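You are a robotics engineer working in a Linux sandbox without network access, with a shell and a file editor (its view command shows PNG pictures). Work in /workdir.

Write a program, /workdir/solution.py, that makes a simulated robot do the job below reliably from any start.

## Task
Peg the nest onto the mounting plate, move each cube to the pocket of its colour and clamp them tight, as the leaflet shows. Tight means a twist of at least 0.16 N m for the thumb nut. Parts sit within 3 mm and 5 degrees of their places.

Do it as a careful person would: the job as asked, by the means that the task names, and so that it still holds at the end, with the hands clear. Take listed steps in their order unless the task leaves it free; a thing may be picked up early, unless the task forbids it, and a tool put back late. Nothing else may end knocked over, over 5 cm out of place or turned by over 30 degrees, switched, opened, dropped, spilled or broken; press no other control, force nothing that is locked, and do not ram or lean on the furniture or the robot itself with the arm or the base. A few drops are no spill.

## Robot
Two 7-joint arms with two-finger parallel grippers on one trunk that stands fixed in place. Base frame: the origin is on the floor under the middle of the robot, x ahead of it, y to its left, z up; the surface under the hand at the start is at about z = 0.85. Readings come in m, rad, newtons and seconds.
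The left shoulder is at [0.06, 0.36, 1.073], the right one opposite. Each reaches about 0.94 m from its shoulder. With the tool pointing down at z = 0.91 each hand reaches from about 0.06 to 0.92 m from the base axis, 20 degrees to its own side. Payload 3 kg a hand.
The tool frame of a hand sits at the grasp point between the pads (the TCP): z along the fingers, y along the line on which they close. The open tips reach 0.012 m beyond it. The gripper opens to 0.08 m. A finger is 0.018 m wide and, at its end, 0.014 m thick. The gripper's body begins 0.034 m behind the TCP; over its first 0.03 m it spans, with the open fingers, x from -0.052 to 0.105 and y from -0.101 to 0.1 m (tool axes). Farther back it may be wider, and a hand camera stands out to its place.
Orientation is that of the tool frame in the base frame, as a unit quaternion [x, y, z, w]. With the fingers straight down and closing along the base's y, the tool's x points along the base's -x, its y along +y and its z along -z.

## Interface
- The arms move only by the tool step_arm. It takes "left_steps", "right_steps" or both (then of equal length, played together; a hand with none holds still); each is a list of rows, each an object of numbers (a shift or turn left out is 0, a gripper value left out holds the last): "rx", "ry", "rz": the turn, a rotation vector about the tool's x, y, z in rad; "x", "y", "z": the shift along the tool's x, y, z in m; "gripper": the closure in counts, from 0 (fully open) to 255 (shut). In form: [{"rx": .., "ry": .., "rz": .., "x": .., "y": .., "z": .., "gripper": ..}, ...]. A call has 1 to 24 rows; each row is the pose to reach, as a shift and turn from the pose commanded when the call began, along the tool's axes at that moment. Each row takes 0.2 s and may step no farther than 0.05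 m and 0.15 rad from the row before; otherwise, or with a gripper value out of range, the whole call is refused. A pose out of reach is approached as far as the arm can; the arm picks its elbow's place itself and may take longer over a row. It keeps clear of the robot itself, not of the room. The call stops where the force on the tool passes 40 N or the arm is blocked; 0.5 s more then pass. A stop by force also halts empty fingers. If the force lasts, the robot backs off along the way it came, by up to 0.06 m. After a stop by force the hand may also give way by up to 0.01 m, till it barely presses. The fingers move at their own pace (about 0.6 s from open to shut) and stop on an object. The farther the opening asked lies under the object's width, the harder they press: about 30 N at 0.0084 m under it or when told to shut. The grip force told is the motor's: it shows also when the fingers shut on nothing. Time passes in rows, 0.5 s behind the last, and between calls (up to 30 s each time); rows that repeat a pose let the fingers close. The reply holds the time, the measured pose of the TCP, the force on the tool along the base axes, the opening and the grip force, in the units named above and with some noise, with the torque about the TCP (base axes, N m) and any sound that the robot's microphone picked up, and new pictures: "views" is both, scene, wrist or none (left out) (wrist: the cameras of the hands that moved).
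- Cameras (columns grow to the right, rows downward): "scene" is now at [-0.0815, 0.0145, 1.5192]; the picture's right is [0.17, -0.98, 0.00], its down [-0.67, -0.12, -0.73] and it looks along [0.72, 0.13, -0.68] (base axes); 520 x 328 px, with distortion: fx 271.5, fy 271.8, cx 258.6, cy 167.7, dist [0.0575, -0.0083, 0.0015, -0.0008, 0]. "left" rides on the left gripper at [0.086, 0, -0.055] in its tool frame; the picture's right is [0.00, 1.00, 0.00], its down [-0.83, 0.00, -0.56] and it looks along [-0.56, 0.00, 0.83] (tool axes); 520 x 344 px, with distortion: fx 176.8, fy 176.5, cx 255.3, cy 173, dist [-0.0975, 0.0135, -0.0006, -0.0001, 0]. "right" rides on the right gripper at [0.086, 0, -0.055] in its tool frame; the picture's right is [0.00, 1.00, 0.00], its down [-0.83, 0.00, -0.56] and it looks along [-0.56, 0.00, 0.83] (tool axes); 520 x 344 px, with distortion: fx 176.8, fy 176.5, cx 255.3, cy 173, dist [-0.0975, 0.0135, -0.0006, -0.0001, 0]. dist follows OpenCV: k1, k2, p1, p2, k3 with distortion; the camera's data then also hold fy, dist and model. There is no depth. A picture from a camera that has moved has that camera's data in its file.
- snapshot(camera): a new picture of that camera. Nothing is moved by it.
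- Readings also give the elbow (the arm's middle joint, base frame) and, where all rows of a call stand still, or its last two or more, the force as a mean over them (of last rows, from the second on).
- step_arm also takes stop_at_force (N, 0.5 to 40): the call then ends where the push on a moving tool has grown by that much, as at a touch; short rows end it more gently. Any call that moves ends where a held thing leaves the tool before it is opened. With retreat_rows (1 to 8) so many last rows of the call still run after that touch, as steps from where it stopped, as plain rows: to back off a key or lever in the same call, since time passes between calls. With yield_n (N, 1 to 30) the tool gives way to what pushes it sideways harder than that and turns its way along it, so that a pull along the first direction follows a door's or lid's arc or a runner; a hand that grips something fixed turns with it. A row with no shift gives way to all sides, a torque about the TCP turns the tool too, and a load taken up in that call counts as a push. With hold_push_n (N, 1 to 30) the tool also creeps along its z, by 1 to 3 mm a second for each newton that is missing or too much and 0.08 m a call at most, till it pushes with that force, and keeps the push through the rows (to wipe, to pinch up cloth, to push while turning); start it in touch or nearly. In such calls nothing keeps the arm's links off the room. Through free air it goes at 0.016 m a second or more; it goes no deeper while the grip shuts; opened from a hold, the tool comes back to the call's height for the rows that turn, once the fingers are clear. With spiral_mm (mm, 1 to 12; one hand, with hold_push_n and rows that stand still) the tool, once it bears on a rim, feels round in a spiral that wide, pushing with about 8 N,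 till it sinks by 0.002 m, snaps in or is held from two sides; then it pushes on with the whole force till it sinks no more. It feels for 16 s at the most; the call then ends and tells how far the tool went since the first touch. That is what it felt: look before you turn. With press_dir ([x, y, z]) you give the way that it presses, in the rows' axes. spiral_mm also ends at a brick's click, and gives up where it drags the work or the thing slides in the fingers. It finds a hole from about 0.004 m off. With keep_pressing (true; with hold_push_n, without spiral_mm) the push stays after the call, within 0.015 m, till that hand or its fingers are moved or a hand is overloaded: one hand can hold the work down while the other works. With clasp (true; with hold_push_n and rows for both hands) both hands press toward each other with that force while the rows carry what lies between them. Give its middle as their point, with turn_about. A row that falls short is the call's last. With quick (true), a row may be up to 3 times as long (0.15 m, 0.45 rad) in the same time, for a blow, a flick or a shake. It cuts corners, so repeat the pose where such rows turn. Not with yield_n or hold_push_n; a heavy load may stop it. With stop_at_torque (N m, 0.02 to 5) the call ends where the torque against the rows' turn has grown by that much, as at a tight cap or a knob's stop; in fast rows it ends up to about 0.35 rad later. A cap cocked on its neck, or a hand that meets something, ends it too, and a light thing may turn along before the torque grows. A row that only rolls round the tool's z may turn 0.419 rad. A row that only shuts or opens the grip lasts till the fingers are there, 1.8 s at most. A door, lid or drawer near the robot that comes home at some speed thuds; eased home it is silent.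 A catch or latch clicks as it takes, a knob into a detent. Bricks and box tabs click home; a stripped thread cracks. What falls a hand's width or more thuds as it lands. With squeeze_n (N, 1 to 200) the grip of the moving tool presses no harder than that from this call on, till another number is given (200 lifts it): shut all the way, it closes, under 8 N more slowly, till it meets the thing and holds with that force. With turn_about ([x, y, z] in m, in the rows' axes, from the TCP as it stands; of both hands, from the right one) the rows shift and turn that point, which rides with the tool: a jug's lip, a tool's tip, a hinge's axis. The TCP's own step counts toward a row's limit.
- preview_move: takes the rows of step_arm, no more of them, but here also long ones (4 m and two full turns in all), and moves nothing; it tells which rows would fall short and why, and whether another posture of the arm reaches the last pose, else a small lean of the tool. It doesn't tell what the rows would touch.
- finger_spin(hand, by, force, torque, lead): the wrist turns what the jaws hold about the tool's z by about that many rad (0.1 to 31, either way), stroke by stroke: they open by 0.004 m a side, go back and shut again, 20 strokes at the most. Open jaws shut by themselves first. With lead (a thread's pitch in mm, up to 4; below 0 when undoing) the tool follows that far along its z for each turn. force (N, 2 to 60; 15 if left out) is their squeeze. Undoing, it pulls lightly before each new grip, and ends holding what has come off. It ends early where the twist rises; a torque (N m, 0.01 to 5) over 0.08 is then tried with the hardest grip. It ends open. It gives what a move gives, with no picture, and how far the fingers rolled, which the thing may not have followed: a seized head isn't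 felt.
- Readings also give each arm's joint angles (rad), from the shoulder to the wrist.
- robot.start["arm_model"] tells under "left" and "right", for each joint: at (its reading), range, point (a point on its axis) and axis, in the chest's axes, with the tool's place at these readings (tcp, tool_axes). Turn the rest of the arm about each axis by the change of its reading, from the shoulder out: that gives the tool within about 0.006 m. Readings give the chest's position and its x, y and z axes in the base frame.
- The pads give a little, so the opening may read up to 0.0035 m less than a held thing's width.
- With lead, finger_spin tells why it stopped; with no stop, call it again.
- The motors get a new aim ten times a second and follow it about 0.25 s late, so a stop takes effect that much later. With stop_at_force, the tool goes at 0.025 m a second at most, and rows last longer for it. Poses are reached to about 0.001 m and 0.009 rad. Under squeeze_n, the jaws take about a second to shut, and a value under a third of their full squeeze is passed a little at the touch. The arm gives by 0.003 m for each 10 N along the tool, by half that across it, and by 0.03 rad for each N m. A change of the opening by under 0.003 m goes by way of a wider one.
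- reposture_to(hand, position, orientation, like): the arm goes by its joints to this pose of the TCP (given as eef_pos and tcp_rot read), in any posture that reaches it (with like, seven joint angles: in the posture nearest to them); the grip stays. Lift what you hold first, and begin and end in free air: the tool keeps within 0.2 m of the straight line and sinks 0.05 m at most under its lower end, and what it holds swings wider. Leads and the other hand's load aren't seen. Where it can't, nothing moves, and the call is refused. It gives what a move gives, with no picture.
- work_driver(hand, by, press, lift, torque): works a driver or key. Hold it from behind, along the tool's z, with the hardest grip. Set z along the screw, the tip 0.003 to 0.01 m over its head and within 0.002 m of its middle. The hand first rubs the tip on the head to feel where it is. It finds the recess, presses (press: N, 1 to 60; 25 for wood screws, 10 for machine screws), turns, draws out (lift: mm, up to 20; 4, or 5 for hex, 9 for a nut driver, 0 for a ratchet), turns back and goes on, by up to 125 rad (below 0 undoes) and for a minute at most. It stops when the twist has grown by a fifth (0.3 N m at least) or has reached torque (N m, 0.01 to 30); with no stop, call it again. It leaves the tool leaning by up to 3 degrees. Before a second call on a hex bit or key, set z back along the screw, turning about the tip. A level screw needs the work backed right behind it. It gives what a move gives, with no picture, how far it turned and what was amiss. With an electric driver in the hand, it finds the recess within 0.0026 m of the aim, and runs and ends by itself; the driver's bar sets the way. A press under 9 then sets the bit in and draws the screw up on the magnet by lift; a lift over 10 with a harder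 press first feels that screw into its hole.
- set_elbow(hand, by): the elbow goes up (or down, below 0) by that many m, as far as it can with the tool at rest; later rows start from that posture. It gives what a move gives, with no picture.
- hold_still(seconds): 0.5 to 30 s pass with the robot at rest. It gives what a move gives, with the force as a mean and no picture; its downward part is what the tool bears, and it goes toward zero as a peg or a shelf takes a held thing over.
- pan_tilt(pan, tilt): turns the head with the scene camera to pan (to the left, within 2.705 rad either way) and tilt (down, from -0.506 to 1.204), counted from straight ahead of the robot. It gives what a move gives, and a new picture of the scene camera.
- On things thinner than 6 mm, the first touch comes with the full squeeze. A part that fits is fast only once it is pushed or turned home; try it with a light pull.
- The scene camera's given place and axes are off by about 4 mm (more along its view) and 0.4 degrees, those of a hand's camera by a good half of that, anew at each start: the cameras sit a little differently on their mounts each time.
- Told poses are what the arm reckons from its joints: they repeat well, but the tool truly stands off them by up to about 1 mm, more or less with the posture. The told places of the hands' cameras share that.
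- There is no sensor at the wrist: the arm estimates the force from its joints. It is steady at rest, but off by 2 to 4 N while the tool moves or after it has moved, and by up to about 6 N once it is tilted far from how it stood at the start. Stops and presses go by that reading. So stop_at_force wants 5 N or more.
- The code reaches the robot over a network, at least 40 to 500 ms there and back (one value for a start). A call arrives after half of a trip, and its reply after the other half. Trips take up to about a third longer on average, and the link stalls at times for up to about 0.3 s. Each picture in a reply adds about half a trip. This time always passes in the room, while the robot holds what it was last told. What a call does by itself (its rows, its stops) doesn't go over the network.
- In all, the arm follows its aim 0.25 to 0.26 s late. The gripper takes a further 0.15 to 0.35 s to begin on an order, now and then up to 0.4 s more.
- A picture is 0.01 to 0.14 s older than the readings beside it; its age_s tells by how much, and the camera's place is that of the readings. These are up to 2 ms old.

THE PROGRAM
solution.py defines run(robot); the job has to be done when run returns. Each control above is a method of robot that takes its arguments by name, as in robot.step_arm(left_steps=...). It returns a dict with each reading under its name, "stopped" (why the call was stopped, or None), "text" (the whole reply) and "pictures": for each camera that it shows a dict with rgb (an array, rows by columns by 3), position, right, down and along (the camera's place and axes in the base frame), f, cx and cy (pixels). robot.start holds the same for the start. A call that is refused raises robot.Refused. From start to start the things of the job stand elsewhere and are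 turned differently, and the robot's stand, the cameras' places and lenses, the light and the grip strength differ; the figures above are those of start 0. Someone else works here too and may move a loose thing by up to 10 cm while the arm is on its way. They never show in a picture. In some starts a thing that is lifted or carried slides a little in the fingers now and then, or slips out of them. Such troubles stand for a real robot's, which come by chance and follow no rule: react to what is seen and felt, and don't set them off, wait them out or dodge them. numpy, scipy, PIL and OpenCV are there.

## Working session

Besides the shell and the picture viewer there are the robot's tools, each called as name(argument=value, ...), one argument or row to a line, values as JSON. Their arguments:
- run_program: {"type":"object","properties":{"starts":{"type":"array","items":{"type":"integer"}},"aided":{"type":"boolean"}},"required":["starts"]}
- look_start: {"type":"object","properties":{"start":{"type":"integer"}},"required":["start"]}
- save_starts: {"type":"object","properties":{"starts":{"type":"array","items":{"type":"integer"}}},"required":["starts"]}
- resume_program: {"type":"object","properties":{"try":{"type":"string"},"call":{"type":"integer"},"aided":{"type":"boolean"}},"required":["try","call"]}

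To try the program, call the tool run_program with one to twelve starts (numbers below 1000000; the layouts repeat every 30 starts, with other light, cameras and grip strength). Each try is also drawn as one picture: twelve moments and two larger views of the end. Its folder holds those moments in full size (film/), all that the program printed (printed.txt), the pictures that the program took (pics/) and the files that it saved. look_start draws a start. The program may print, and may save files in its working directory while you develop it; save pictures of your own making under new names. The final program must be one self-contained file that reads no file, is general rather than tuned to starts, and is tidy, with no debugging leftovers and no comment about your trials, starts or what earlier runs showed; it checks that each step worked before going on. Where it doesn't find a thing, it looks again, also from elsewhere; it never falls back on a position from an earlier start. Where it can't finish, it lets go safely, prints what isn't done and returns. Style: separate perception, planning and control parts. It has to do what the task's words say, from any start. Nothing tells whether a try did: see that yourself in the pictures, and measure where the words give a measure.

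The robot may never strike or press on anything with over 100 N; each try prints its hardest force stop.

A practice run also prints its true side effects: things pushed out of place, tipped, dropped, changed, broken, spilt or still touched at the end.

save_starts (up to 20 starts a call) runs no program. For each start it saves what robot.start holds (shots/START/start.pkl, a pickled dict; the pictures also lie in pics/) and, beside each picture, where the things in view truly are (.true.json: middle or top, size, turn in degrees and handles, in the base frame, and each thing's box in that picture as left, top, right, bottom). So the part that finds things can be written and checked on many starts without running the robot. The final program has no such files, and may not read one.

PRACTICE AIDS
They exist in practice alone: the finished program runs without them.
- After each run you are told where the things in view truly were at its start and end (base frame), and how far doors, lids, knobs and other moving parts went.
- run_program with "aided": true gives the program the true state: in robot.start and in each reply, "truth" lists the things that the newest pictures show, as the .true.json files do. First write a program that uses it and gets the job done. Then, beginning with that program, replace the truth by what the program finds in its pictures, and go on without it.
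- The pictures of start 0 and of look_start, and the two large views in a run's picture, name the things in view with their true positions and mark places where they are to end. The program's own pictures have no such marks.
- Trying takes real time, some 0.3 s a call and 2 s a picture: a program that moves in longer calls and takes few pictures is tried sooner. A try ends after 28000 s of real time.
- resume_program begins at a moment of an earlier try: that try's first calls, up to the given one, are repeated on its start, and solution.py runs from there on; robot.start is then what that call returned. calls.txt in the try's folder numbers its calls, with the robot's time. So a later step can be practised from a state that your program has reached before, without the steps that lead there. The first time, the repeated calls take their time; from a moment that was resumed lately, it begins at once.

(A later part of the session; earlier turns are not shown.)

```bash
cd /workdir && cat dev/parts/60_plan.py
```

```text
# --------------------------------------------------------------------------
# Planning
# --------------------------------------------------------------------------

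TOOL_DOWN = frame(rotation=np.diag([-1.0, 1.0, -1.0]))
VIEW_CENTRE = 0.072             # how far beyond the TCP a hand camera's axis meets the tool's
HAND_CAMERA = np.array([0.086, 0.0, -0.055])
WRIST_BACK, WRIST_ASIDE, WRIST_REACH, ROLL_RANGE = 0.207, 0.088, 0.714, math.radians(153)
TRAVEL_ROOM, GRASP_ROOM, POST_HEIGHT, MOST_FITTING_LEAN = 0.018, 0.0015, 1.15, 0.2
LOW_THINGS = box(3.0, 3.0, (TABLE_Z - 0.1, TABLE_Z + 0.04))     # where a thing may have been moved to unseen


def backed_off(tool, distance):
    return tool @ frame((0, 0, -distance))


def clearance(solids, obstacles):
    """The least gap between two sets of solids along their separating axes; below 0 they overlap."""
    if not obstacles:
        return np.inf
    a, b = (np.array([s.pose for s in group]) for group in (solids, obstacles))
    half_a, half_b = (np.array([s.half for s in group]) for group in (solids, obstacles))
    axes_a, axes_b = np.broadcast_arrays(a[:, None, :3, :3].swapaxes(2, 3), b[None, :, :3, :3].swapaxes(2, 3))
    crossed = np.cross(axes_a[:, :, :, None], axes_b[:, :, None]).reshape(len(a), len(b), 9, 3)
    axes = unit(np.concatenate([axes_a, axes_b, crossed], axis=2))
    apart = np.abs(axes @ (b[None, :, :3, 3] - a[:, None, :3, 3])[..., None])
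    for own, half, group, shape in ((axes_a, half_a, solids, (-1, 1, 1, 1)), (axes_b, half_b, obstacles, (-1, 1, 1))):
        spans = np.abs(axes @ own.swapaxes(2, 3)) * half.reshape(shape[:-1] + (3,))
        flat = np.where(np.reshape([s.round for s in group], shape),
                        np.hypot(spans[..., :1], spans[..., 1:2]), spans[..., :1] + spans[..., 1:2])
        apart -= flat + spans[..., 2:]
    return float(np.where(np.linalg.norm(axes, axis=3) > 0.5, apart[..., 0], -1).max(2).min())


@dataclass(frozen=True)
class Arm:
    """What an arm reaches and the room that it takes."""
    side: str
    sign: int

    @property
    def shoulder(self):
        return np.array([0.06, 0.36 * self.sign, 1.073])

    def post(self, x, aside):
        """The tool pointing down, high over the table on this arm's own side."""
        return upright(x, aside * self.sign, POST_HEIGHT) @ TOOL_DOWN

    def _wrist(self, tool):
        """The way from the shoulder to the wrist, and from there out to the tool's axis."""
        axis = tool[:3, 2]
        offset = tool[:3, 3] - WRIST_BACK * axis - self.shoulder
        outward = unit(offset - axis * (offset @ axis))
        return offset - WRIST_ASIDE * outward, outward

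    def slack(self, tool):
        return WRIST_REACH - np.linalg.norm(self._wrist(tool)[0])

    def azimuth(self, pose):
        x, y, _ = pose[:3, 3] - self.shoulder
        return math.atan2(y, x)

    def roll(self, tool):
        """The last joint's angle from the middle of its range."""
        outward = self._wrist(tool)[1]
        return wrap(math.atan2(-outward @ tool[:3, 1], -outward @ tool[:3, 0]) + self.sign * QUARTER / 2)

    def reaches(self, *tools):
        return all(self.slack(tool) > 0 and abs(self.roll(tool)) < ROLL_RANGE for tool in tools)

    def drawn_in(self, tool):
        """The pose, moved level toward the shoulder by as much as it is out of reach."""
        return shifted(tool, 1.1 * min(self.slack(tool), 0) * unit(self._wrist(tool)[0] * (1, 1, 0)))

    def solids(self, tool, gap):
        """The fingers, the hand and the forearm."""
        offset = self._wrist(tool)[0]
        slope = math.asin(offset[2] / np.linalg.norm(offset))
        wrist = upright(*(self.shoulder + offset), math.atan2(offset[1], offset[0])) @ frame(rotation=turn((0, -slope, 0)))
        return placed(finger_solids(gap) + HAND_BODY, tool) + [box((-0.25, 0.05), 0.18, 0.115).moved(wrist)]

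    def path(self, start, goal, step=0.04):
        """Poses along a straight line, turning the way round that the last joint allows."""
        swing = self.roll(goal) + self.azimuth(goal) - self.roll(start) - self.azimuth(start)
        lean = turn_vector(turn(-UP * swing) @ goal[:3, :3] @ start[:3, :3].T)
        shift = goal[:3, 3] - start[:3, 3]
        count = math.ceil(max(np.linalg.norm(shift) / step, (abs(swing) + np.linalg.norm(lean)) / 0.14, 1))
        return [frame(start[:3, 3] + shift * t, turn(UP * swing * t) @ turn(lean * t) @ start[:3, :3])
                for t in np.arange(1, count + 1) / count]


ARMS = (Arm("left", 1), Arm("right", -1))


def route(arm, start, goal, gap, load, things, walls):
    """Poses up, back, across, out and down, no higher and no farther back than the hand and its load need.

    The load's solids are given in the tool's frame.  Things are passed over, walls are passed in front of.
    """
    def clear(tools, obstacles, room):
        return all(clearance(arm.solids(tool, gap) + placed(load, tool), obstacles) > room for tool in tools)

    def leg(a, b, step):
        return [] if np.array_equal(a, b) else [arm.drawn_in(tool) for tool in arm.path(a, b, step)]

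    narrowest = min(0.005, *(clearance(arm.solids(end, gap) + placed(load, end), walls) for end in (start, goal)))
    heights = np.arange(min(start[2, 3], goal[2, 3]), 1.3, 0.012)
    for height, retreat in sorted(itertools.product(heights, (0, 0.04, 0.08, 0.14)), key=sum):
        front = max(start[0, 3], goal[0, 3]) - retreat
        tops = [raised(end, max(height - end[2, 3], 0)) for end in (start, goal)]
        a, b = (shifted(top, (min(front - top[0, 3], 0), 0, 0)) for top in tops)
        if clear(tops, things + [LOW_THINGS], TRAVEL_ROOM) and clear(map(arm.drawn_in, (a, b)), walls, TRAVEL_ROOM):
            up, back, across = leg(start, tops[0], 0.025), leg(tops[0], a, 0.02), leg(a, b, 0.03)
            out, down = leg(b, tops[1], 0.02), leg(tops[1], goal, 0.025)
            if (clear(across, walls, TRAVEL_ROOM) and clear(up + back + out + down, walls, narrowest - 0.002)
                    and clear(back + across + out, things + [LOW_THINGS], TRAVEL_ROOM)):
                return up + back + across + out + down
    return None


def viewpoint(arm, target, yaw, distance, obstacles, pitch=0.0):
    """A free pose from which the hand camera sees a point, leaning back as far as the reach needs."""
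    sight = unit(np.array([0, 0, VIEW_CENTRE]) - HAND_CAMERA)
    spot = frame(target)
    heading = upright(yaw=arm.azimuth(spot))
    for lean, farther in itertools.product(np.arange(0, 1.0, 0.1), (0, 0.03, 0.06, 0.1)):
        tool = (spot @ heading @ frame(rotation=turn((0, -lean, 0)) @ turn(UP * yaw)) @ TOOL_DOWN
                @ frame(rotation=turn((0, pitch, 0))) @ frame(-HAND_CAMERA - sight * (distance + farther)))
        if arm.reaches(tool) and clearance(arm.solids(tool, FULL_GAP), obstacles) > TRAVEL_ROOM:
            return tool
    return None


def lookouts(arms, spot, distance, obstacles):
    """Arms and poses from which to see a spot from several sides, the easiest first."""
    found = [(arm, viewpoint(arm, spot[:3, 3], yaw, distance, obstacles + [TABLE]))
             for arm in arms for yaw in np.arange(-2.4, 2.5, 0.8)]
    return sorted(((arm, tool) for arm, tool in found if tool is not None),
                  key=lambda item: strain(*item) + 2 * tilt_of(item[1] @ TOOL_DOWN))


@dataclass(frozen=True)
class Stretch:
    """How a grasp departs from the plain one, to get at a part that is far off or hemmed in."""
    lean: float = 0.0       # of the tool about the line on which the pads close
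    inset: float = 0.0      # of the TCP from the part's axis, toward the hand
    skew: float = 0.0       # of the pads from square; in shutting they turn the part
    level: bool = False     # whether a tilted part is taken as if it lay flat


@dataclass(frozen=True)
class Grip:
    """How a part is taken: the TCP on its axis, the pads on faces that lie `width` apart."""
    width: float
    heights: tuple      # of the TCP over the part's origin, the best first
    yaws: np.ndarray
    openings: tuple     # the widest first
    most_inset: float = 0.0
    most_skew: float = 0.0

    def stretches(self, tilted):
        """The stretches that this grip bears, the mildest first."""
        blends = itertools.product((0, 0.25, 0.4, 0.52, 0.64, 0.75, 0.87, 1.0), (0, 0.5, 1), (0, -0.5, 0.5, -1, 1))
        ranked = sorted(blends, key=lambda blend: blend[0] + 0.6 * blend[1] ** 2 + 0.8 * blend[2] ** 2)
        return dict.fromkeys(Stretch(lean, inset * self.most_inset * (lean > 0), skew * self.most_skew, level)
                             for lean, inset, skew in ranked for level in (False, tilted))


GRIPS = {
    NEST: Grip(POST_WIDTH, (0.065,), QUARTER * (np.arange(4) + 0.5), (0.05, 0.03)),
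    CLAMP: Grip(HUB_WIDTH, (0.0225, 0.025), QUARTER * np.arange(4), (0.06, 0.044)),
    NUT: Grip(NUT_WIDTH, (0.016, 0.019, 0.0215), QUARTER * np.arange(16) / 4, (0.056, 0.044, 0.036)),
    **{part: Grip(CUBE_SIZE, (0.046,), QUARTER * np.arange(4), (FULL_GAP, 0.068, 0.058), 0.021, 0.4)
       for part in CUBES.values()},
}


@dataclass(frozen=True)
class Grasp:
    arm: Arm
    hold: np.ndarray    # the tool in the frame of the part as it lies
    held: np.ndarray    # the part in the tool's frame once the fingers are shut
    opening: float
    cost: float


def grasps(arm, part, pose, obstacles, stretch=Stretch()):
    """The ways in which an arm can take a part."""
    grip, below = GRIPS[part], [TABLE] + placed(part.hull, pose)
    waist = upright(z=grip.heights[0] - TIP_REACH / 2)
    squared = (levelled(pose @ waist) @ inverse(waist) if stretch.level else pose) @ upright(yaw=stretch.skew)
    for yaw, side in itertools.product(grip.yaws, (-1, 1) if stretch.lean else (0,)):
        options, leaning = [], frame((-side * stretch.inset, 0, 0), turn((0, side * stretch.lean, 0)))
        for (rank, height), opening in itertools.product(enumerate(grip.heights), grip.openings):
            tool = squared @ upright(z=height, yaw=yaw) @ TOOL_DOWN @ leaning
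            stations = [tool, backed_off(tool, 0.025), backed_off(tool, VIEW_CENTRE), raised(tool, 0.03)]
            if arm.reaches(*stations) and clearance(arm.solids(tool, opening), below) > GRASP_ROOM:
                room = min(clearance(arm.solids(station, opening), obstacles) for station in stations)
                if room > GRASP_ROOM:
                    cost = 0.01 / min(room, (opening - grip.width) / 2, 0.015) + 0.5 * rank + strain(arm, tool)
                    options.append(Grasp(arm, inverse(pose) @ tool, inverse(tool) @ squared, opening, cost))
        if options:
            yield min(options, key=lambda grasp: grasp.cost)


def strain(arm, tool):
    """How unwelcome a pose is: the last joint far from its middle, the arm stretched or across the body."""
    across = ramp(-arm.sign * arm.azimuth(tool), 0.5, 1.0)
    return float(0.15 * arm.roll(tool) ** 2 + ramp(arm.slack(tool), 0.05, 0) + across)


def alike(part, pose):
    """The poses in which a part is as good as in this one."""
    period = QUARTER / 4 if part is NUT else part.period
    return [pose @ upright(yaw=yaw) for yaw in np.arange(0, 2 * math.pi - 1e-6, period)]


def landings(arm, part, hold, goals, height, obstacles, least_room=0.0):
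    """The goals at which an arm can set a held part down from a height, each with its cost."""
    gap = GRIPS[part].width + 0.006
    for goal in goals:
        tool = goal @ hold
        if arm.reaches(tool, raised(tool, height)):
            room = min(clearance(arm.solids(raised(tool, up), gap), obstacles) for up in (0, 0.02, height))
            if room > least_room:
                yield strain(arm, tool) + 0.004 / (np.clip(room, 0, 0.01) + 0.004), goal


def best_landing(arm, part, hold, goals, height, obstacles):
    """The best goal for a part that is in the fingers already and may just brush by; None if there is none."""
    options = landings(arm, part, hold, goals, height, obstacles, -0.002)
    return min(options, key=lambda landing: landing[0], default=(None, None))[1]


def resting_place(arm, part, pose, hold, spots, obstacles):
    """The first of some spots on which an arm can set a part down, as a pose of the part."""
    for spot in spots:
        yaw = yaw_of(pose) + arm.azimuth(spot) - arm.azimuth(pose)
        goals = [spot @ upright(yaw=yaw + extra) for extra in (0, 0.4, -0.4)]
        for _, goal in landings(arm, part, hold, goals, 0.04, obstacles):
            if arm.slack(goal @ hold) > 0.02:
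                return goal
    return None


def plan_fitting(arms, part, pose, seat, height, obstacles):
    """The best grasp with which a part goes straight to its seat; None if there is none."""
    options = [replace(grasp, cost=grasp.cost + cost)
               for arm in arms for grasp in grasps(arm, part, pose, obstacles)
               for cost, _ in landings(arm, part, grasp.hold, alike(part, seat), height, obstacles)]
    return min(options, key=lambda grasp: grasp.cost, default=None)


def plan_relay(arms, part, pose, spots, obstacles):
    """The mildest grasp with which a part goes to one of some spots; None if there is none."""
    for rank, stretch in enumerate(GRIPS[part].stretches(tilt_of(pose) > 0.05)):
        options = [grasp for arm in arms for grasp in grasps(arm, part, pose, obstacles, stretch)]
        for grasp in sorted(options, key=lambda grasp: grasp.cost):
            if resting_place(grasp.arm, part, pose, inverse(grasp.held), spots, obstacles) is not None:
                return replace(grasp, cost=grasp.cost + 10 + 0.2 * rank)
    return None


def free_spots(part, pose, plate, seat, obstacles):
    """Roomy places on the table from which an arm gets a part to its seat, the nearest first."""
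    x, y, _ = plate[:3, 3]
    grid = plane_grid(((x - 0.24, x + 0.16), (y - 0.42, y + 0.5)), 0.03, SEARCHES[part].rest)
    arms = [arm for arm in ARMS if arm.slack(raised(seat, 0.12) @ TOOL_DOWN) > 0.005]
    radius = max(np.linalg.norm(solid.half[:2]) for solid in part.hull)
    room = [cylinder(2 * radius + 0.07, (-0.01, 0.1), "other")]
    spots = [upright(*point) for point in grid.reshape(-1, 3)]
    spots = [spot for spot in spots if any(arm.slack(raised(spot, 0.1) @ TOOL_DOWN) > 0.05 for arm in arms)
             and flat_distance(spot, pose) > 0.05 and clearance(placed(room, spot), obstacles) > 0]
    return sorted(spots, key=lambda spot: flat_distance(spot, pose))
```

```bash
cd /workdir && cat dev/parts/70_control.py dev/parts/75_scene.py
```

```text
# --------------------------------------------------------------------------
# Control
# --------------------------------------------------------------------------

MAX_ROWS, SETTLE_ROWS = 24, 3
SHUT = 255
TOUCH_N = 8.0


def closure(gap):
    return int(np.clip(round(SHUT * (1 - gap / FULL_GAP)), 0, SHUT))


def rows_to(start, poses):
    """Rows that take the tool from one pose through others."""
    steps = (inverse(start) @ pose for pose in poses)
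    return [dict(zip(("x", "y", "z", "rx", "ry", "rz"), map(float, (*step[:3, 3], *turn_vector(step[:3, :3])))))
            for step in steps]


class Hand:
    """One arm with its gripper and camera."""

    def __init__(self, robot, arm):
        self.robot, self.arm, self.side = robot, arm, arm.side
        self.reply = robot.start
        self.correction = np.zeros(6)   # of the camera's mount
        self.bias = np.zeros(3)         # makes the places that the two arms reckon agree
        self.aim = self.pose            # the pose last commanded, from which rows count

    @property
    def pose(self):
        rotation = Rotation.from_quat(self.reply[self.side + "_tcp_rot"]).as_matrix()
        return frame(self.reply[self.side + "_eef_pos"] + self.bias, rotation)

    @property
    def gap(self):
        return self.reply[self.side + "_finger_gap"]

    @property
    def twist(self):
        return self.reply[self.side + "_torque"][2]

    def adjust(self, correction, shift):
        self.correction, self.bias, self.aim = correction, self.bias + shift, shifted(self.aim, shift)

    def holds(self, width):
        return self.gap > width - 0.004

    def look(self):
        picture = self.robot.snapshot(camera=self.side)["pictures"][self.side]
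        return View(picture, self.correction, self.bias, placed(finger_solids(self.gap) + HAND_BODY[:1], self.pose))

    def follow(self, poses, settle=0, gripper=None, **options):
        """Go through the poses; False if the call was stopped or the last pose was missed."""
        poses = list(poses) or [self.aim]
        poses += poses[-1:] * settle
        while poses:
            count = len(poses) if len(poses) <= MAX_ROWS else min(MAX_ROWS, len(poses) - settle - 1)
            rows = rows_to(self.aim, poses[:count])
            if gripper is not None:
                rows[0]["gripper"] = gripper
            self.reply = self.robot.step_arm(**{self.side + "_steps": rows}, **options)
            self.aim, poses = poses[count - 1], poses[count:]
            if self.reply["stopped"] or np.linalg.norm((self.aim - self.pose)[:3, 3]) > 0.008:
                self.aim = self.pose
                return False
        return True

    def glide(self, poses, gripper=None):
        """Go through free air and come to rest; there the measured pose tells what is commanded."""
        arrived = self.follow(poses, SETTLE_ROWS, gripper)
        error = inverse(self.aim) @ self.pose
        if np.linalg.norm(error[:3, 3]) > 0.0007 or np.linalg.norm(turn_vector(error[:3, :3])) > 0.004:
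            self.aim = self.pose
        return arrived

    def glide_to(self, goal, step=0.02):
        return self.glide(self.arm.path(self.aim, goal, step))

    def feel(self, goal, step=0.005, settle=0):
        """Move slowly and stop at a touch."""
        return self.follow(self.arm.path(self.aim, goal, step), settle, stop_at_force=TOUCH_N)

    def open(self, gap):
        self.follow([], settle=2, gripper=closure(gap))

    def shut(self):
        self.follow([], gripper=SHUT)

    def wait(self):
        self.follow([], settle=SETTLE_ROWS)

    def feel_for_hole(self):
        """Push down and feel round in a spiral till the held part sinks."""
        down = (-self.pose[2, :3]).tolist()
        self.reply = self.robot.step_arm(**{self.side + "_steps": [{"z": 0.0}] * 5},
                                         hold_push_n=10, spiral_mm=5, press_dir=down)
        self.aim = self.pose

    def spin(self):
        """Screw on what lies between the fingers; True once it has stopped the fingers."""
        self.reply = self.robot.finger_spin(hand=self.side, by=31, force=25, torque=0.25, lead=THREAD_PITCH_MM)
        self.aim = self.pose
        return bool(self.reply["stopped"])

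    def _roll(self, step):
        self.follow([self.aim @ upright(yaw=step)])
        return self.twist

    def wring(self):
        """Turn a knurled nut on with the hardest grip; the twist at which the pads slip, or 0 if it follows them.

        Pads that slip round the nut are forced apart by each corner of its rim.
        """
        idle = np.mean([self._roll(0.03) for _ in range(6)])
        self.shut()
        twists, narrowest, corners = [], self.gap, 0
        for _ in range(32):
            twists.append(self._roll(0.06) - idle)
            narrowest = min(narrowest, self.gap)
            if self.gap - narrowest > 0.0007:
                narrowest, corners = self.gap, corners + 1
            if corners == 3:
                return float(np.mean(sorted(twists)[-3:]))
        return 0.0


# --------------------------------------------------------------------------
# What is known about the table
# --------------------------------------------------------------------------

# The levels over the table on which a dropped thing may lie, and the room that work on the fixture takes.
FIXTURE_LIFTS = PLATE_HEIGHT + np.array([0, POCKET_Z, RIM_Z, CLAMP_Z, CLAMP_Z + HUB_HEIGHT, STUD_Z - STUD_LEAD_IN])
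FIXTURE_ROOM = [box(0.165, 0.165, (0, 0.2))]


@dataclass(eq=False)
class Thing:
    part: Part
    pose: np.ndarray = None     # where it is, or else where it was last
    known: bool = False
    seated: bool = False
    not_at: list = field(default_factory=list)  # places where a near look did not bear it out

    def put(self, pose):
        self.pose, self.known = pose, True

    def lose(self):
        self.known = False
        self.not_at.append(self.pose)


@dataclass(eq=False)
class Seat:
    """Where a part goes."""
    part: Part
    base: Thing
    place: np.ndarray   # in the base's frame
    depth: float        # how far the part goes down between other parts
    thing: Thing = None

    @property
    def pose(self):
        return levelled(self.base.pose) @ self.place

    @property
    def hover(self):
        """The height from which the part is lined up."""
        return self.depth + 0.04

    def takes(self, thing):
        """Whether a thing sits here as it should."""
        if thing.part is not self.part or not thing.known:
            return False
        error = inverse(self.pose) @ thing.pose
        on_thread = thing.part is NUT
        lowest = HUB_HEIGHT - self.place[2, 3] if on_thread else 0.0
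        return (np.linalg.norm(error[:2, 3]) < 0.003 and lowest - 0.004 < error[2, 3] < 0.004
                and tilt_of(error) < (0.14 if on_thread else 0.07)
                and (on_thread or abs(wrap(yaw_of(error), self.part.period)) < 0.08))


class Scene:
    """The places of all things, kept up to date from views."""

    def __init__(self):
        self.plate, self.tray, self.nest, self.clamp, self.nut = map(Thing, (PLATE, TRAY, NEST, CLAMP, NUT))
        self.cubes = [Thing(CUBES[colour]) for colour, _, _ in POCKETS]
        self.parts = [self.nest, *self.cubes, self.clamp, self.nut]
        self.things = [self.plate, self.tray] + self.parts
        self.seats = [Seat(NEST, self.plate, upright(), PEG_LENGTH)]
        self.seats += [Seat(CUBES[colour], self.nest, upright(i * POCKET_OFFSET, j * POCKET_OFFSET, POCKET_Z),
                            RIM_Z - POCKET_Z) for colour, i, j in POCKETS]
        self.seats += [Seat(CLAMP, self.nest, upright(z=CLAMP_Z, yaw=QUARTER / 2), STUD_Z - CLAMP_Z),
                       Seat(NUT, self.clamp, upright(z=STUD_Z - STUD_LEAD_IN - CLAMP_Z), STUD_LEAD_IN)]

    @property
    def loose(self):
        return [thing for thing in self.parts if not thing.seated]

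    def _known(self, left_out):
        return [thing for thing in self.things if thing.known and thing not in left_out]

    @property
    def backdrop(self):
        return placed(BACKDROP, self.plate.pose) if self.plate.known else []

    def hulls(self, *left_out):
        return [solid for thing in self._known(left_out) for solid in placed(thing.part.hull, thing.pose)]

    def obstacles(self, *left_out):
        return self.backdrop + self.hulls(*left_out)

    def screens(self, thing):
        """What may hide a thing from a camera."""
        return self.obstacles(thing, self.plate, self.tray, self.nest)

    def strays(self):
        """Loose things that lie on the fixture, the highest first."""
        room = placed(FIXTURE_ROOM, self.plate.pose)
        things = [t for t in self.loose if t.known and clearance(placed(t.part.hull, t.pose), room) < 0]
        return sorted(things, key=lambda thing: -thing.pose[2, 3])

    def search(self, thing, view, area=WORK_AREA):
        """Look for a thing that lies flat in an area of the table."""
        return self._adopt(thing, find(thing.part, view, area, others=self.screens(thing)))

    def search_widely(self, thing, view):
        """Look for a thing that may have dropped, on the table and on the fixture."""
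        levels = [(WORK_AREA, 0.0)] + [(around(self.plate.pose, 0.16), lift) for lift in FIXTURE_LIFTS]
        return self._adopt(thing, [match for area, lift in levels
                                   for match in find(thing.part, view, area, lift, self.screens(thing), True)])

    def _adopt(self, thing, matches):
        """Take the best match for the thing; places that others of its kind take do not count."""
        taken = [other.pose for other in self._known([thing]) if other.part is thing.part]
        matches = [match for match in matches
                   if all(np.linalg.norm((match.pose - pose)[:3, 3]) > 0.035 for pose in taken)
                   and all(flat_distance(match.pose, pose) > 0.012 for pose in thing.not_at)]
        if matches:
            thing.put(max(matches, key=lambda match: match.quality).pose)
        return bool(matches)

    def confirm(self, thing, view):
        """Whether a view shows a thing about where it was; its pose is refined."""
        match = fit(thing.part, thing.pose, [view], SEARCHES[thing.part].freedom, 6.0, others=self.screens(thing))
        if match.quality >= CONFIRMED:
            thing.put(match.pose)
        return match.quality >= CONFIRMED

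    def measure(self, thing, views):
        """Take a thing's height and tilt as well, from near views; the last of them must still show it."""
        part, screens = thing.part, self.screens(thing)
        match = fit_from(SETTLINGS, part, thing.pose, views, free_pose(part), GOOD_FIT, others=screens)
        last = fit(part, match.pose, views[-1:], IN_PLACE, 2.0, others=screens)
        if min(match.quality, last.quality) < CONFIRMED:
            return False
        flat = tilt_of(match.pose) < (0.12 if part is NUT else 0.03)
        thing.put(levelled(match.pose) if flat else match.pose)
        return True

    def follow_up(self, view):
        """Keep track of loose things near a camera, which someone may have moved."""
        for thing in self.loose:
            if (thing.known and np.linalg.norm(thing.pose[:3, 3] - view.eye) < 0.35
                    and view.sees(thing.pose[None, :3, 3]).all() and not self.confirm(thing, view)):
                self.search(thing, view, around(thing.pose, 0.18))

    def line_up(self, base, view, screens):
        """Refine the pose of what a part is about to go onto, by as much as a view shows of it."""
        if base is not self.plate:
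            match = fit(base.part, base.pose, [view], IN_PLACE, 4.0, others=self.screens(base) + screens)
            if match.quality >= CONFIRMED:
                base.put(match.pose)

    def fill(self, seat):
        """Whether a seat has its part; such a part is placed better by the seat than by a picture."""
        for thing in self.loose:
            if seat.thing is None and seat.takes(thing):
                seat.thing, thing.seated = thing, True
                if thing.part is not NUT:
                    thing.put(seat.pose)
        return seat.thing is not None
```

```bash
cd /workdir && cat dev/parts/80_job.py
```

```text
# --------------------------------------------------------------------------
# The job
# --------------------------------------------------------------------------

TRIES = 20
TIGHT_NM = 0.16
# The tool's places for a view of the table: ahead of the robot, and out to the arm's own side.
POSTS = ((0.45, 0.48), (0.62, 0.22), (0.45, 0.1), (0.68, 0.45), (0.35, 0.3))


class Trouble(Exception):
    """A step failed in a way that calls for a fresh look and another try."""


@dataclass
class Load:
    """A thing in a hand."""
    hand: Hand
    thing: Thing
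    held: np.ndarray    # its pose in the tool's frame
    seat: Seat          # None if it is only to be moved aside
    chances: int        # how often it may still be tried at its seat with this grasp

    @property
    def pose(self):
        return self.hand.pose @ self.held

    @property
    def hold(self):
        return inverse(self.held)


class Job:
    def __init__(self, robot):
        self.robot, self.scene = robot, Scene()
        self.hands = {arm: Hand(robot, arm) for arm in ARMS}
        self.load = None
        self.tight = False

    # Moving about

    def travel(self, hand, goal, gap=None):
        """Go to a pose once the other hand has made room."""
        for other in self.hands.values():
            if other is not hand and flat_distance(other.pose, other.arm.post(*POSTS[0])) > 0.05:
                self.park(other)
        self.go(hand, goal, gap)

    def go(self, hand, goal, gap=None):
        """Go to a pose over everything that is in the way."""
        carried = placed(self.load.thing.part.hull, self.load.held) if self.load and self.load.hand is hand else []
        poses = route(hand.arm, hand.aim, goal, max(hand.gap, gap or 0), carried, self.scene.hulls(), self.scene.backdrop)
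        if poses is None:
            raise Trouble("there is no free way for the %s hand" % hand.side)
        if not hand.glide(poses, None if gap is None else closure(gap)):
            raise Trouble("the %s hand did not arrive (%s)" % (hand.side, hand.reply["stopped"] or "out of reach"))

    def park(self, hand):
        self.go(hand, hand.arm.post(*POSTS[0]))

    # Looking

    def view_from(self, arm, tool, gap=FULL_GAP):
        self.travel(self.hands[arm], tool, gap)
        return self.hands[arm].look()

    def survey(self):
        """Find the plate and whatever else shows from above."""
        scene, views = self.scene, []
        for post in POSTS:
            views = [self.view_from(arm, arm.post(*post)) for arm in ARMS] + views
            if len(views) > 2 and any(scene.search(scene.plate, view) for view in views):
                break
        else:
            raise Trouble("the mounting plate is not to be seen")
        for thing in [scene.tray] + scene.parts:
            side = 1 if thing in scene.cubes else 0
            any(scene.search(thing, view) for view in views[side::2] + views[1 - side::2])
        return True

    def calibrate(self, arm):
        """Set a hand's camera right by views of the plate; the first hand also places the plate."""
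        plate, hand, views, poses = self.scene.plate, self.hands[arm], [], []
        for yaw, pitch in ((-1.2, 0), (0, 0), (0, 0.3), (1.0, 0), (2.3, 0)):
            tool = viewpoint(arm, plate.pose[:3, 3], -arm.sign * yaw, 0.19, self.scene.obstacles(), pitch)
            if tool is not None:
                view = self.view_from(arm, tool)
                if matches := find(PLATE, view, around(plate.pose, 0.12), others=self.scene.screens(plate)):
                    views.append(view)
                    poses.append(max(matches, key=lambda match: match.quality).pose)
        if len(views) < 2:
            raise Trouble("the %s camera does not make out the mounting plate" % hand.side)
        correction, seen = calibrate(views, poses)
        if not any(other.correction.any() for other in self.hands.values()):
            plate.put(seen)
        hand.adjust(correction, plate.pose[:3, 3] - seen[:3, 3])
        return True

    def hunt(self, thing):
        """Look for a thing round where it was last, and then all over the table."""
        scene, near = self.scene, []
        if thing.pose is not None:
            near = lookouts(ARMS, upright(*thing.pose[:2, 3], TABLE_Z), 0.3, scene.obstacles())[:3]
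        for arm, tool in near + [(arm, arm.post(*post)) for post in POSTS for arm in ARMS]:
            if scene.search_widely(thing, self.view_from(arm, tool)):
                return
        thing.not_at.clear()
        raise Trouble("the %s is not to be seen" % thing.part.name)

    def approach(self, thing, grasp):
        """Look at a thing from the side and then from over its grasp, and measure it."""
        scene, planned, views = self.scene, thing.pose, []
        hover = backed_off(planned @ grasp.hold, VIEW_CENTRE)
        aside = [tool for _, tool in lookouts([grasp.arm], planned, 0.2, scene.obstacles())
                 if 0.8 < abs(wrap(yaw_of(tool @ TOOL_DOWN) - yaw_of(hover @ TOOL_DOWN))) < 2.2]
        for tool in aside[:1] + [hover]:
            view = self.view_from(grasp.arm, tool, grasp.opening)
            views.append(view)
            scene.follow_up(view)
            if flat_distance(thing.pose, planned) > 0.02:
                raise Trouble("the %s is not where it was" % thing.part.name)
        if not (scene.measure(thing, views) or scene.measure(thing, views[-1:])):
            thing.lose()
            raise Trouble("the %s is not where it was" % thing.part.name)

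    def check_load(self):
        """See how the thing lies in the fingers now."""
        load, hand = self.load, self.load.hand
        view = hand.look()
        match = fit_from(SLIDES, load.thing.part, load.pose, [view], IN_HAND, GOOD_FIT, reach=6.0,
                         axes=hand.pose[:3, :3], lit=False)
        if match.quality < CONFIRMED:
            raise Trouble("the %s does not lie in the fingers as it should" % load.thing.part.name)
        load.held = inverse(hand.pose) @ match.pose
        return view

    # Choosing

    def plan(self, thing, seat, arms=ARMS, without=None):
        """A grasp that brings a thing to its seat or nearer to it; without a seat, out of the way."""
        obstacles = self.scene.obstacles(thing, without)
        grasp = plan_fitting(arms, thing.part, thing.pose, seat.pose, seat.hover, obstacles) if seat else None
        return grasp or plan_relay(arms, thing.part, thing.pose, self.spots(thing, seat, obstacles), obstacles)

    def spots(self, thing, seat, obstacles):
        plate = self.scene.plate.pose
        return free_spots(thing.part, thing.pose, plate, seat.pose if seat else plate, obstacles)

    def choose(self, seat):
        """The thing to take next, its grasp and its seat: one for this seat, or else one that is in its way."""
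        loose, strays = [thing for thing in self.scene.loose if thing.known], self.scene.strays()
        for stray in strays:
            if stray.part is not seat.part and (grasp := self.plan(stray, None)):
                return stray, grasp, None
        things = [t for t in strays if t.part is seat.part] or [t for t in loose if t.part is seat.part]
        options = [(thing, grasp, seat) for thing in things if (grasp := self.plan(thing, seat))]
        if options:
            return min(options, key=lambda option: option[1].cost)
        for thing, other in itertools.product(things, loose):
            if (other is not thing and flat_distance(thing.pose, other.pose) < 0.25
                    and self.plan(thing, seat, without=other) and (grasp := self.plan(other, None))):
                return other, grasp, None
        for thing in things:
            thing.known = False
        raise Trouble("there is no way to take the %s" % seat.part.name)

    # Handling

    def reach_for(self, thing, grasp):
        """Bring the open fingers down round a thing that was just measured."""
        hand, tool = self.hands[grasp.arm], thing.pose @ grasp.hold
        self.travel(hand, backed_off(tool, VIEW_CENTRE), grasp.opening)
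        if hand.glide_to(backed_off(tool, 0.045)) and hand.feel(tool, settle=SETTLE_ROWS):
            return
        if np.linalg.norm((hand.pose - tool)[:3, 3]) > 0.004:
            hand.glide_to(backed_off(tool, VIEW_CENTRE))
            raise Trouble("the fingers met something beside the %s" % thing.part.name)
        hand.glide_to(raised(hand.aim, 0.002))

    def pick(self, thing, grasp, seat):
        hand, width = self.hands[grasp.arm], GRIPS[thing.part].width
        self.reach_for(thing, grasp)
        hand.shut()
        if not hand.holds(width):
            hand.open(grasp.opening)
            hand.glide_to(backed_off(hand.aim, VIEW_CENTRE))
            raise Trouble("the fingers missed the %s" % thing.part.name)
        held, square = inverse(hand.pose) @ thing.pose @ grasp.hold @ grasp.held, hand.gap < width + 0.0015
        self.load = Load(hand, thing, held, seat, 2 if seat and square else 0)
        thing.known, thing.not_at = False, []

    def let_go(self, gap):
        load, self.load = self.load, None
        load.thing.put(levelled(load.pose))
        load.hand.open(gap)
        load.hand.glide_to(raised(load.hand.aim, VIEW_CENTRE))

    def deliver(self):
        """Fit the thing in the hand if its grasp allows that, else set it down for a better one."""
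        load, seat = self.load, self.load.seat
        landing = self.landing(alike(seat.part, seat.pose)) if load.chances else None
        if landing is not None:
            load.chances -= 1
            self.insert(landing)
        else:
            self.set_down()

    def landing(self, goals):
        load = self.load
        if load.hold[2, 2] > -math.cos(MOST_FITTING_LEAN):
            return None
        return best_landing(load.hand.arm, load.thing.part, load.hold, goals, load.seat.hover, self.scene.obstacles())

    def set_down(self):
        load, hand, part = self.load, self.load.hand, self.load.thing.part
        obstacles = self.scene.obstacles()
        spots = self.spots(load.thing, load.seat, obstacles)
        goal = resting_place(hand.arm, part, load.pose, load.hold, spots, obstacles)
        if goal is None:
            raise Trouble("there is no room to set the %s down" % part.name)
        self.travel(hand, raised(goal, 0.03) @ load.hold)
        with contextlib.suppress(Trouble):
            self.check_load()
        if hand.feel(raised(goal, 0.008) @ load.hold):
            hand.feel(raised(goal, -0.006) @ load.hold, 0.0015)
        self.require_load()
        self.let_go(GRIPS[part].openings[0])

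    def insert(self, goal):
        load, hand, seat = self.load, self.load.hand, self.load.seat
        place = inverse(seat.pose) @ goal
        self.travel(hand, raised(goal, seat.hover) @ load.hold)
        view = self.check_load()
        self.scene.line_up(seat.base, view, placed(seat.part.solids, load.pose))
        goal = self.landing([seat.pose @ place])
        if goal is None:
            raise Trouble("the %s has shifted in the fingers" % seat.part.name)
        tool = goal @ load.hold
        if hand.glide_to(raised(tool, seat.depth + 0.005), 0.012):
            hand.feel(raised(tool, -0.003), 0.0015)
        self.require_load()
        if hand.pose[2, 3] - tool[2, 3] > 0.004:
            hand.feel_for_hole()
            self.require_load()
        if hand.pose[2, 3] - tool[2, 3] > 0.004:
            hand.glide_to(raised(hand.aim, tool[2, 3] + seat.hover - hand.aim[2, 3]), 0.01)
            raise Trouble("the %s does not go in" % seat.part.name)
        self.let_go(GRIPS[seat.part].width + 0.006)
        match = fit(seat.part, goal, [hand.look()], SEATED_POSE, others=self.scene.screens(load.thing))
        load.thing.pose, load.thing.known = match.pose, match.quality >= CONFIRMED

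    def require_load(self):
        if not self.load.hand.holds(GRIPS[self.load.thing.part].width):
            raise Trouble("the %s has slipped out of the fingers" % self.load.thing.part.name)

    def recover(self):
        """After trouble: note a thing that has left the fingers, and rise clear of it."""
        if self.load:
            hand, thing = self.load.hand, self.load.thing
            hand.wait()
            if not hand.holds(GRIPS[thing.part].width):
                thing.pose, self.load = self.load.pose, None
                hand.glide_to(raised(hand.aim, 0.06))

    def keep_trying(self, step, *arguments):
        """Repeat a step till it tells that it is done."""
        for _ in range(TRIES):
            try:
                if step(*arguments):
                    return
            except (Trouble, self.robot.Refused) as trouble:
                print("Trying again:", trouble)
                self.recover()
        raise Trouble("too many tries")

    # The steps

    def fetch(self, seat):
        """Bring a seat's part one move nearer to it; whether it is there."""
        scene = self.scene
        if self.load is None:
            for thing in scene.loose:
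                if not thing.known and thing.part is seat.part:
                    self.hunt(thing)
            thing, grasp, goal = self.choose(seat)
            self.approach(thing, grasp)
            if scene.fill(seat):
                return True
            grasp = self.plan(thing, goal, [grasp.arm])
            if grasp is None:
                return False
            self.pick(thing, grasp, goal)
        self.deliver()
        return scene.fill(seat)

    def tighten(self):
        """Spin the nut down and try its twist; whether it is tight on the clamp."""
        scene, nut = self.scene, self.scene.nut
        nut.put(levelled(nut.pose))
        grasp = min((grasp for arm in ARMS for grasp in grasps(arm, NUT, nut.pose, scene.obstacles(nut))),
                    key=lambda grasp: grasp.cost)
        hand = self.hands[grasp.arm]
        self.approach(nut, grasp)
        nut.put(levelled(nut.pose))
        self.reach_for(nut, grasp)
        start = hand.aim
        any(hand.spin() for _ in range(4))
        hand.glide_to(frame(hand.aim[:3, 3], start[:3, :3]) @ upright(yaw=-1.0))
        twist = hand.wring()
        hand.open(grasp.opening)
        hand.glide_to(raised(hand.aim, VIEW_CENTRE))
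        home = scene.clamp.pose[2, 3] + HUB_HEIGHT
        nut.put(raised(nut.pose, home - nut.pose[2, 3]))
        self.approach(nut, grasp)
        print("The nut bears a twist of %.2f N m and stands %.1f mm over the clamp." % (twist, 1000 * (nut.pose[2, 3] - home)))
        self.tight = twist > TIGHT_NM and nut.pose[2, 3] - home < 0.003
        return self.tight

    def finish(self):
        """Leave the hands empty and clear, and tell what is not done."""
        if self.load:
            with contextlib.suppress(Trouble):
                self.set_down()
        if self.load:
            self.load.hand.feel(raised(self.load.hand.aim, TABLE_Z - self.load.pose[2, 3]))
            self.let_go(GRIPS[self.load.thing.part].openings[0])
        for hand in self.hands.values():
            with contextlib.suppress(Trouble):
                self.park(hand)
        undone = ["the %s is not in place" % seat.part.name for seat in self.scene.seats if seat.thing is None]
        undone += [] if self.tight else ["the thumb nut is not tight"]
        print("Not done: %s." % "; ".join(undone) if undone else "The fixture is built and clamped tight.")

    def run(self):
        try:
            self.keep_trying(self.survey)
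            for arm in reversed(ARMS):
                self.keep_trying(self.calibrate, arm)
            for seat in self.scene.seats:
                self.keep_trying(self.fetch, seat)
            self.keep_trying(self.tighten)
        except Trouble as trouble:
            print("Giving up:", trouble)
        finally:
            self.finish()


def run(robot):
    Job(robot).run()
```

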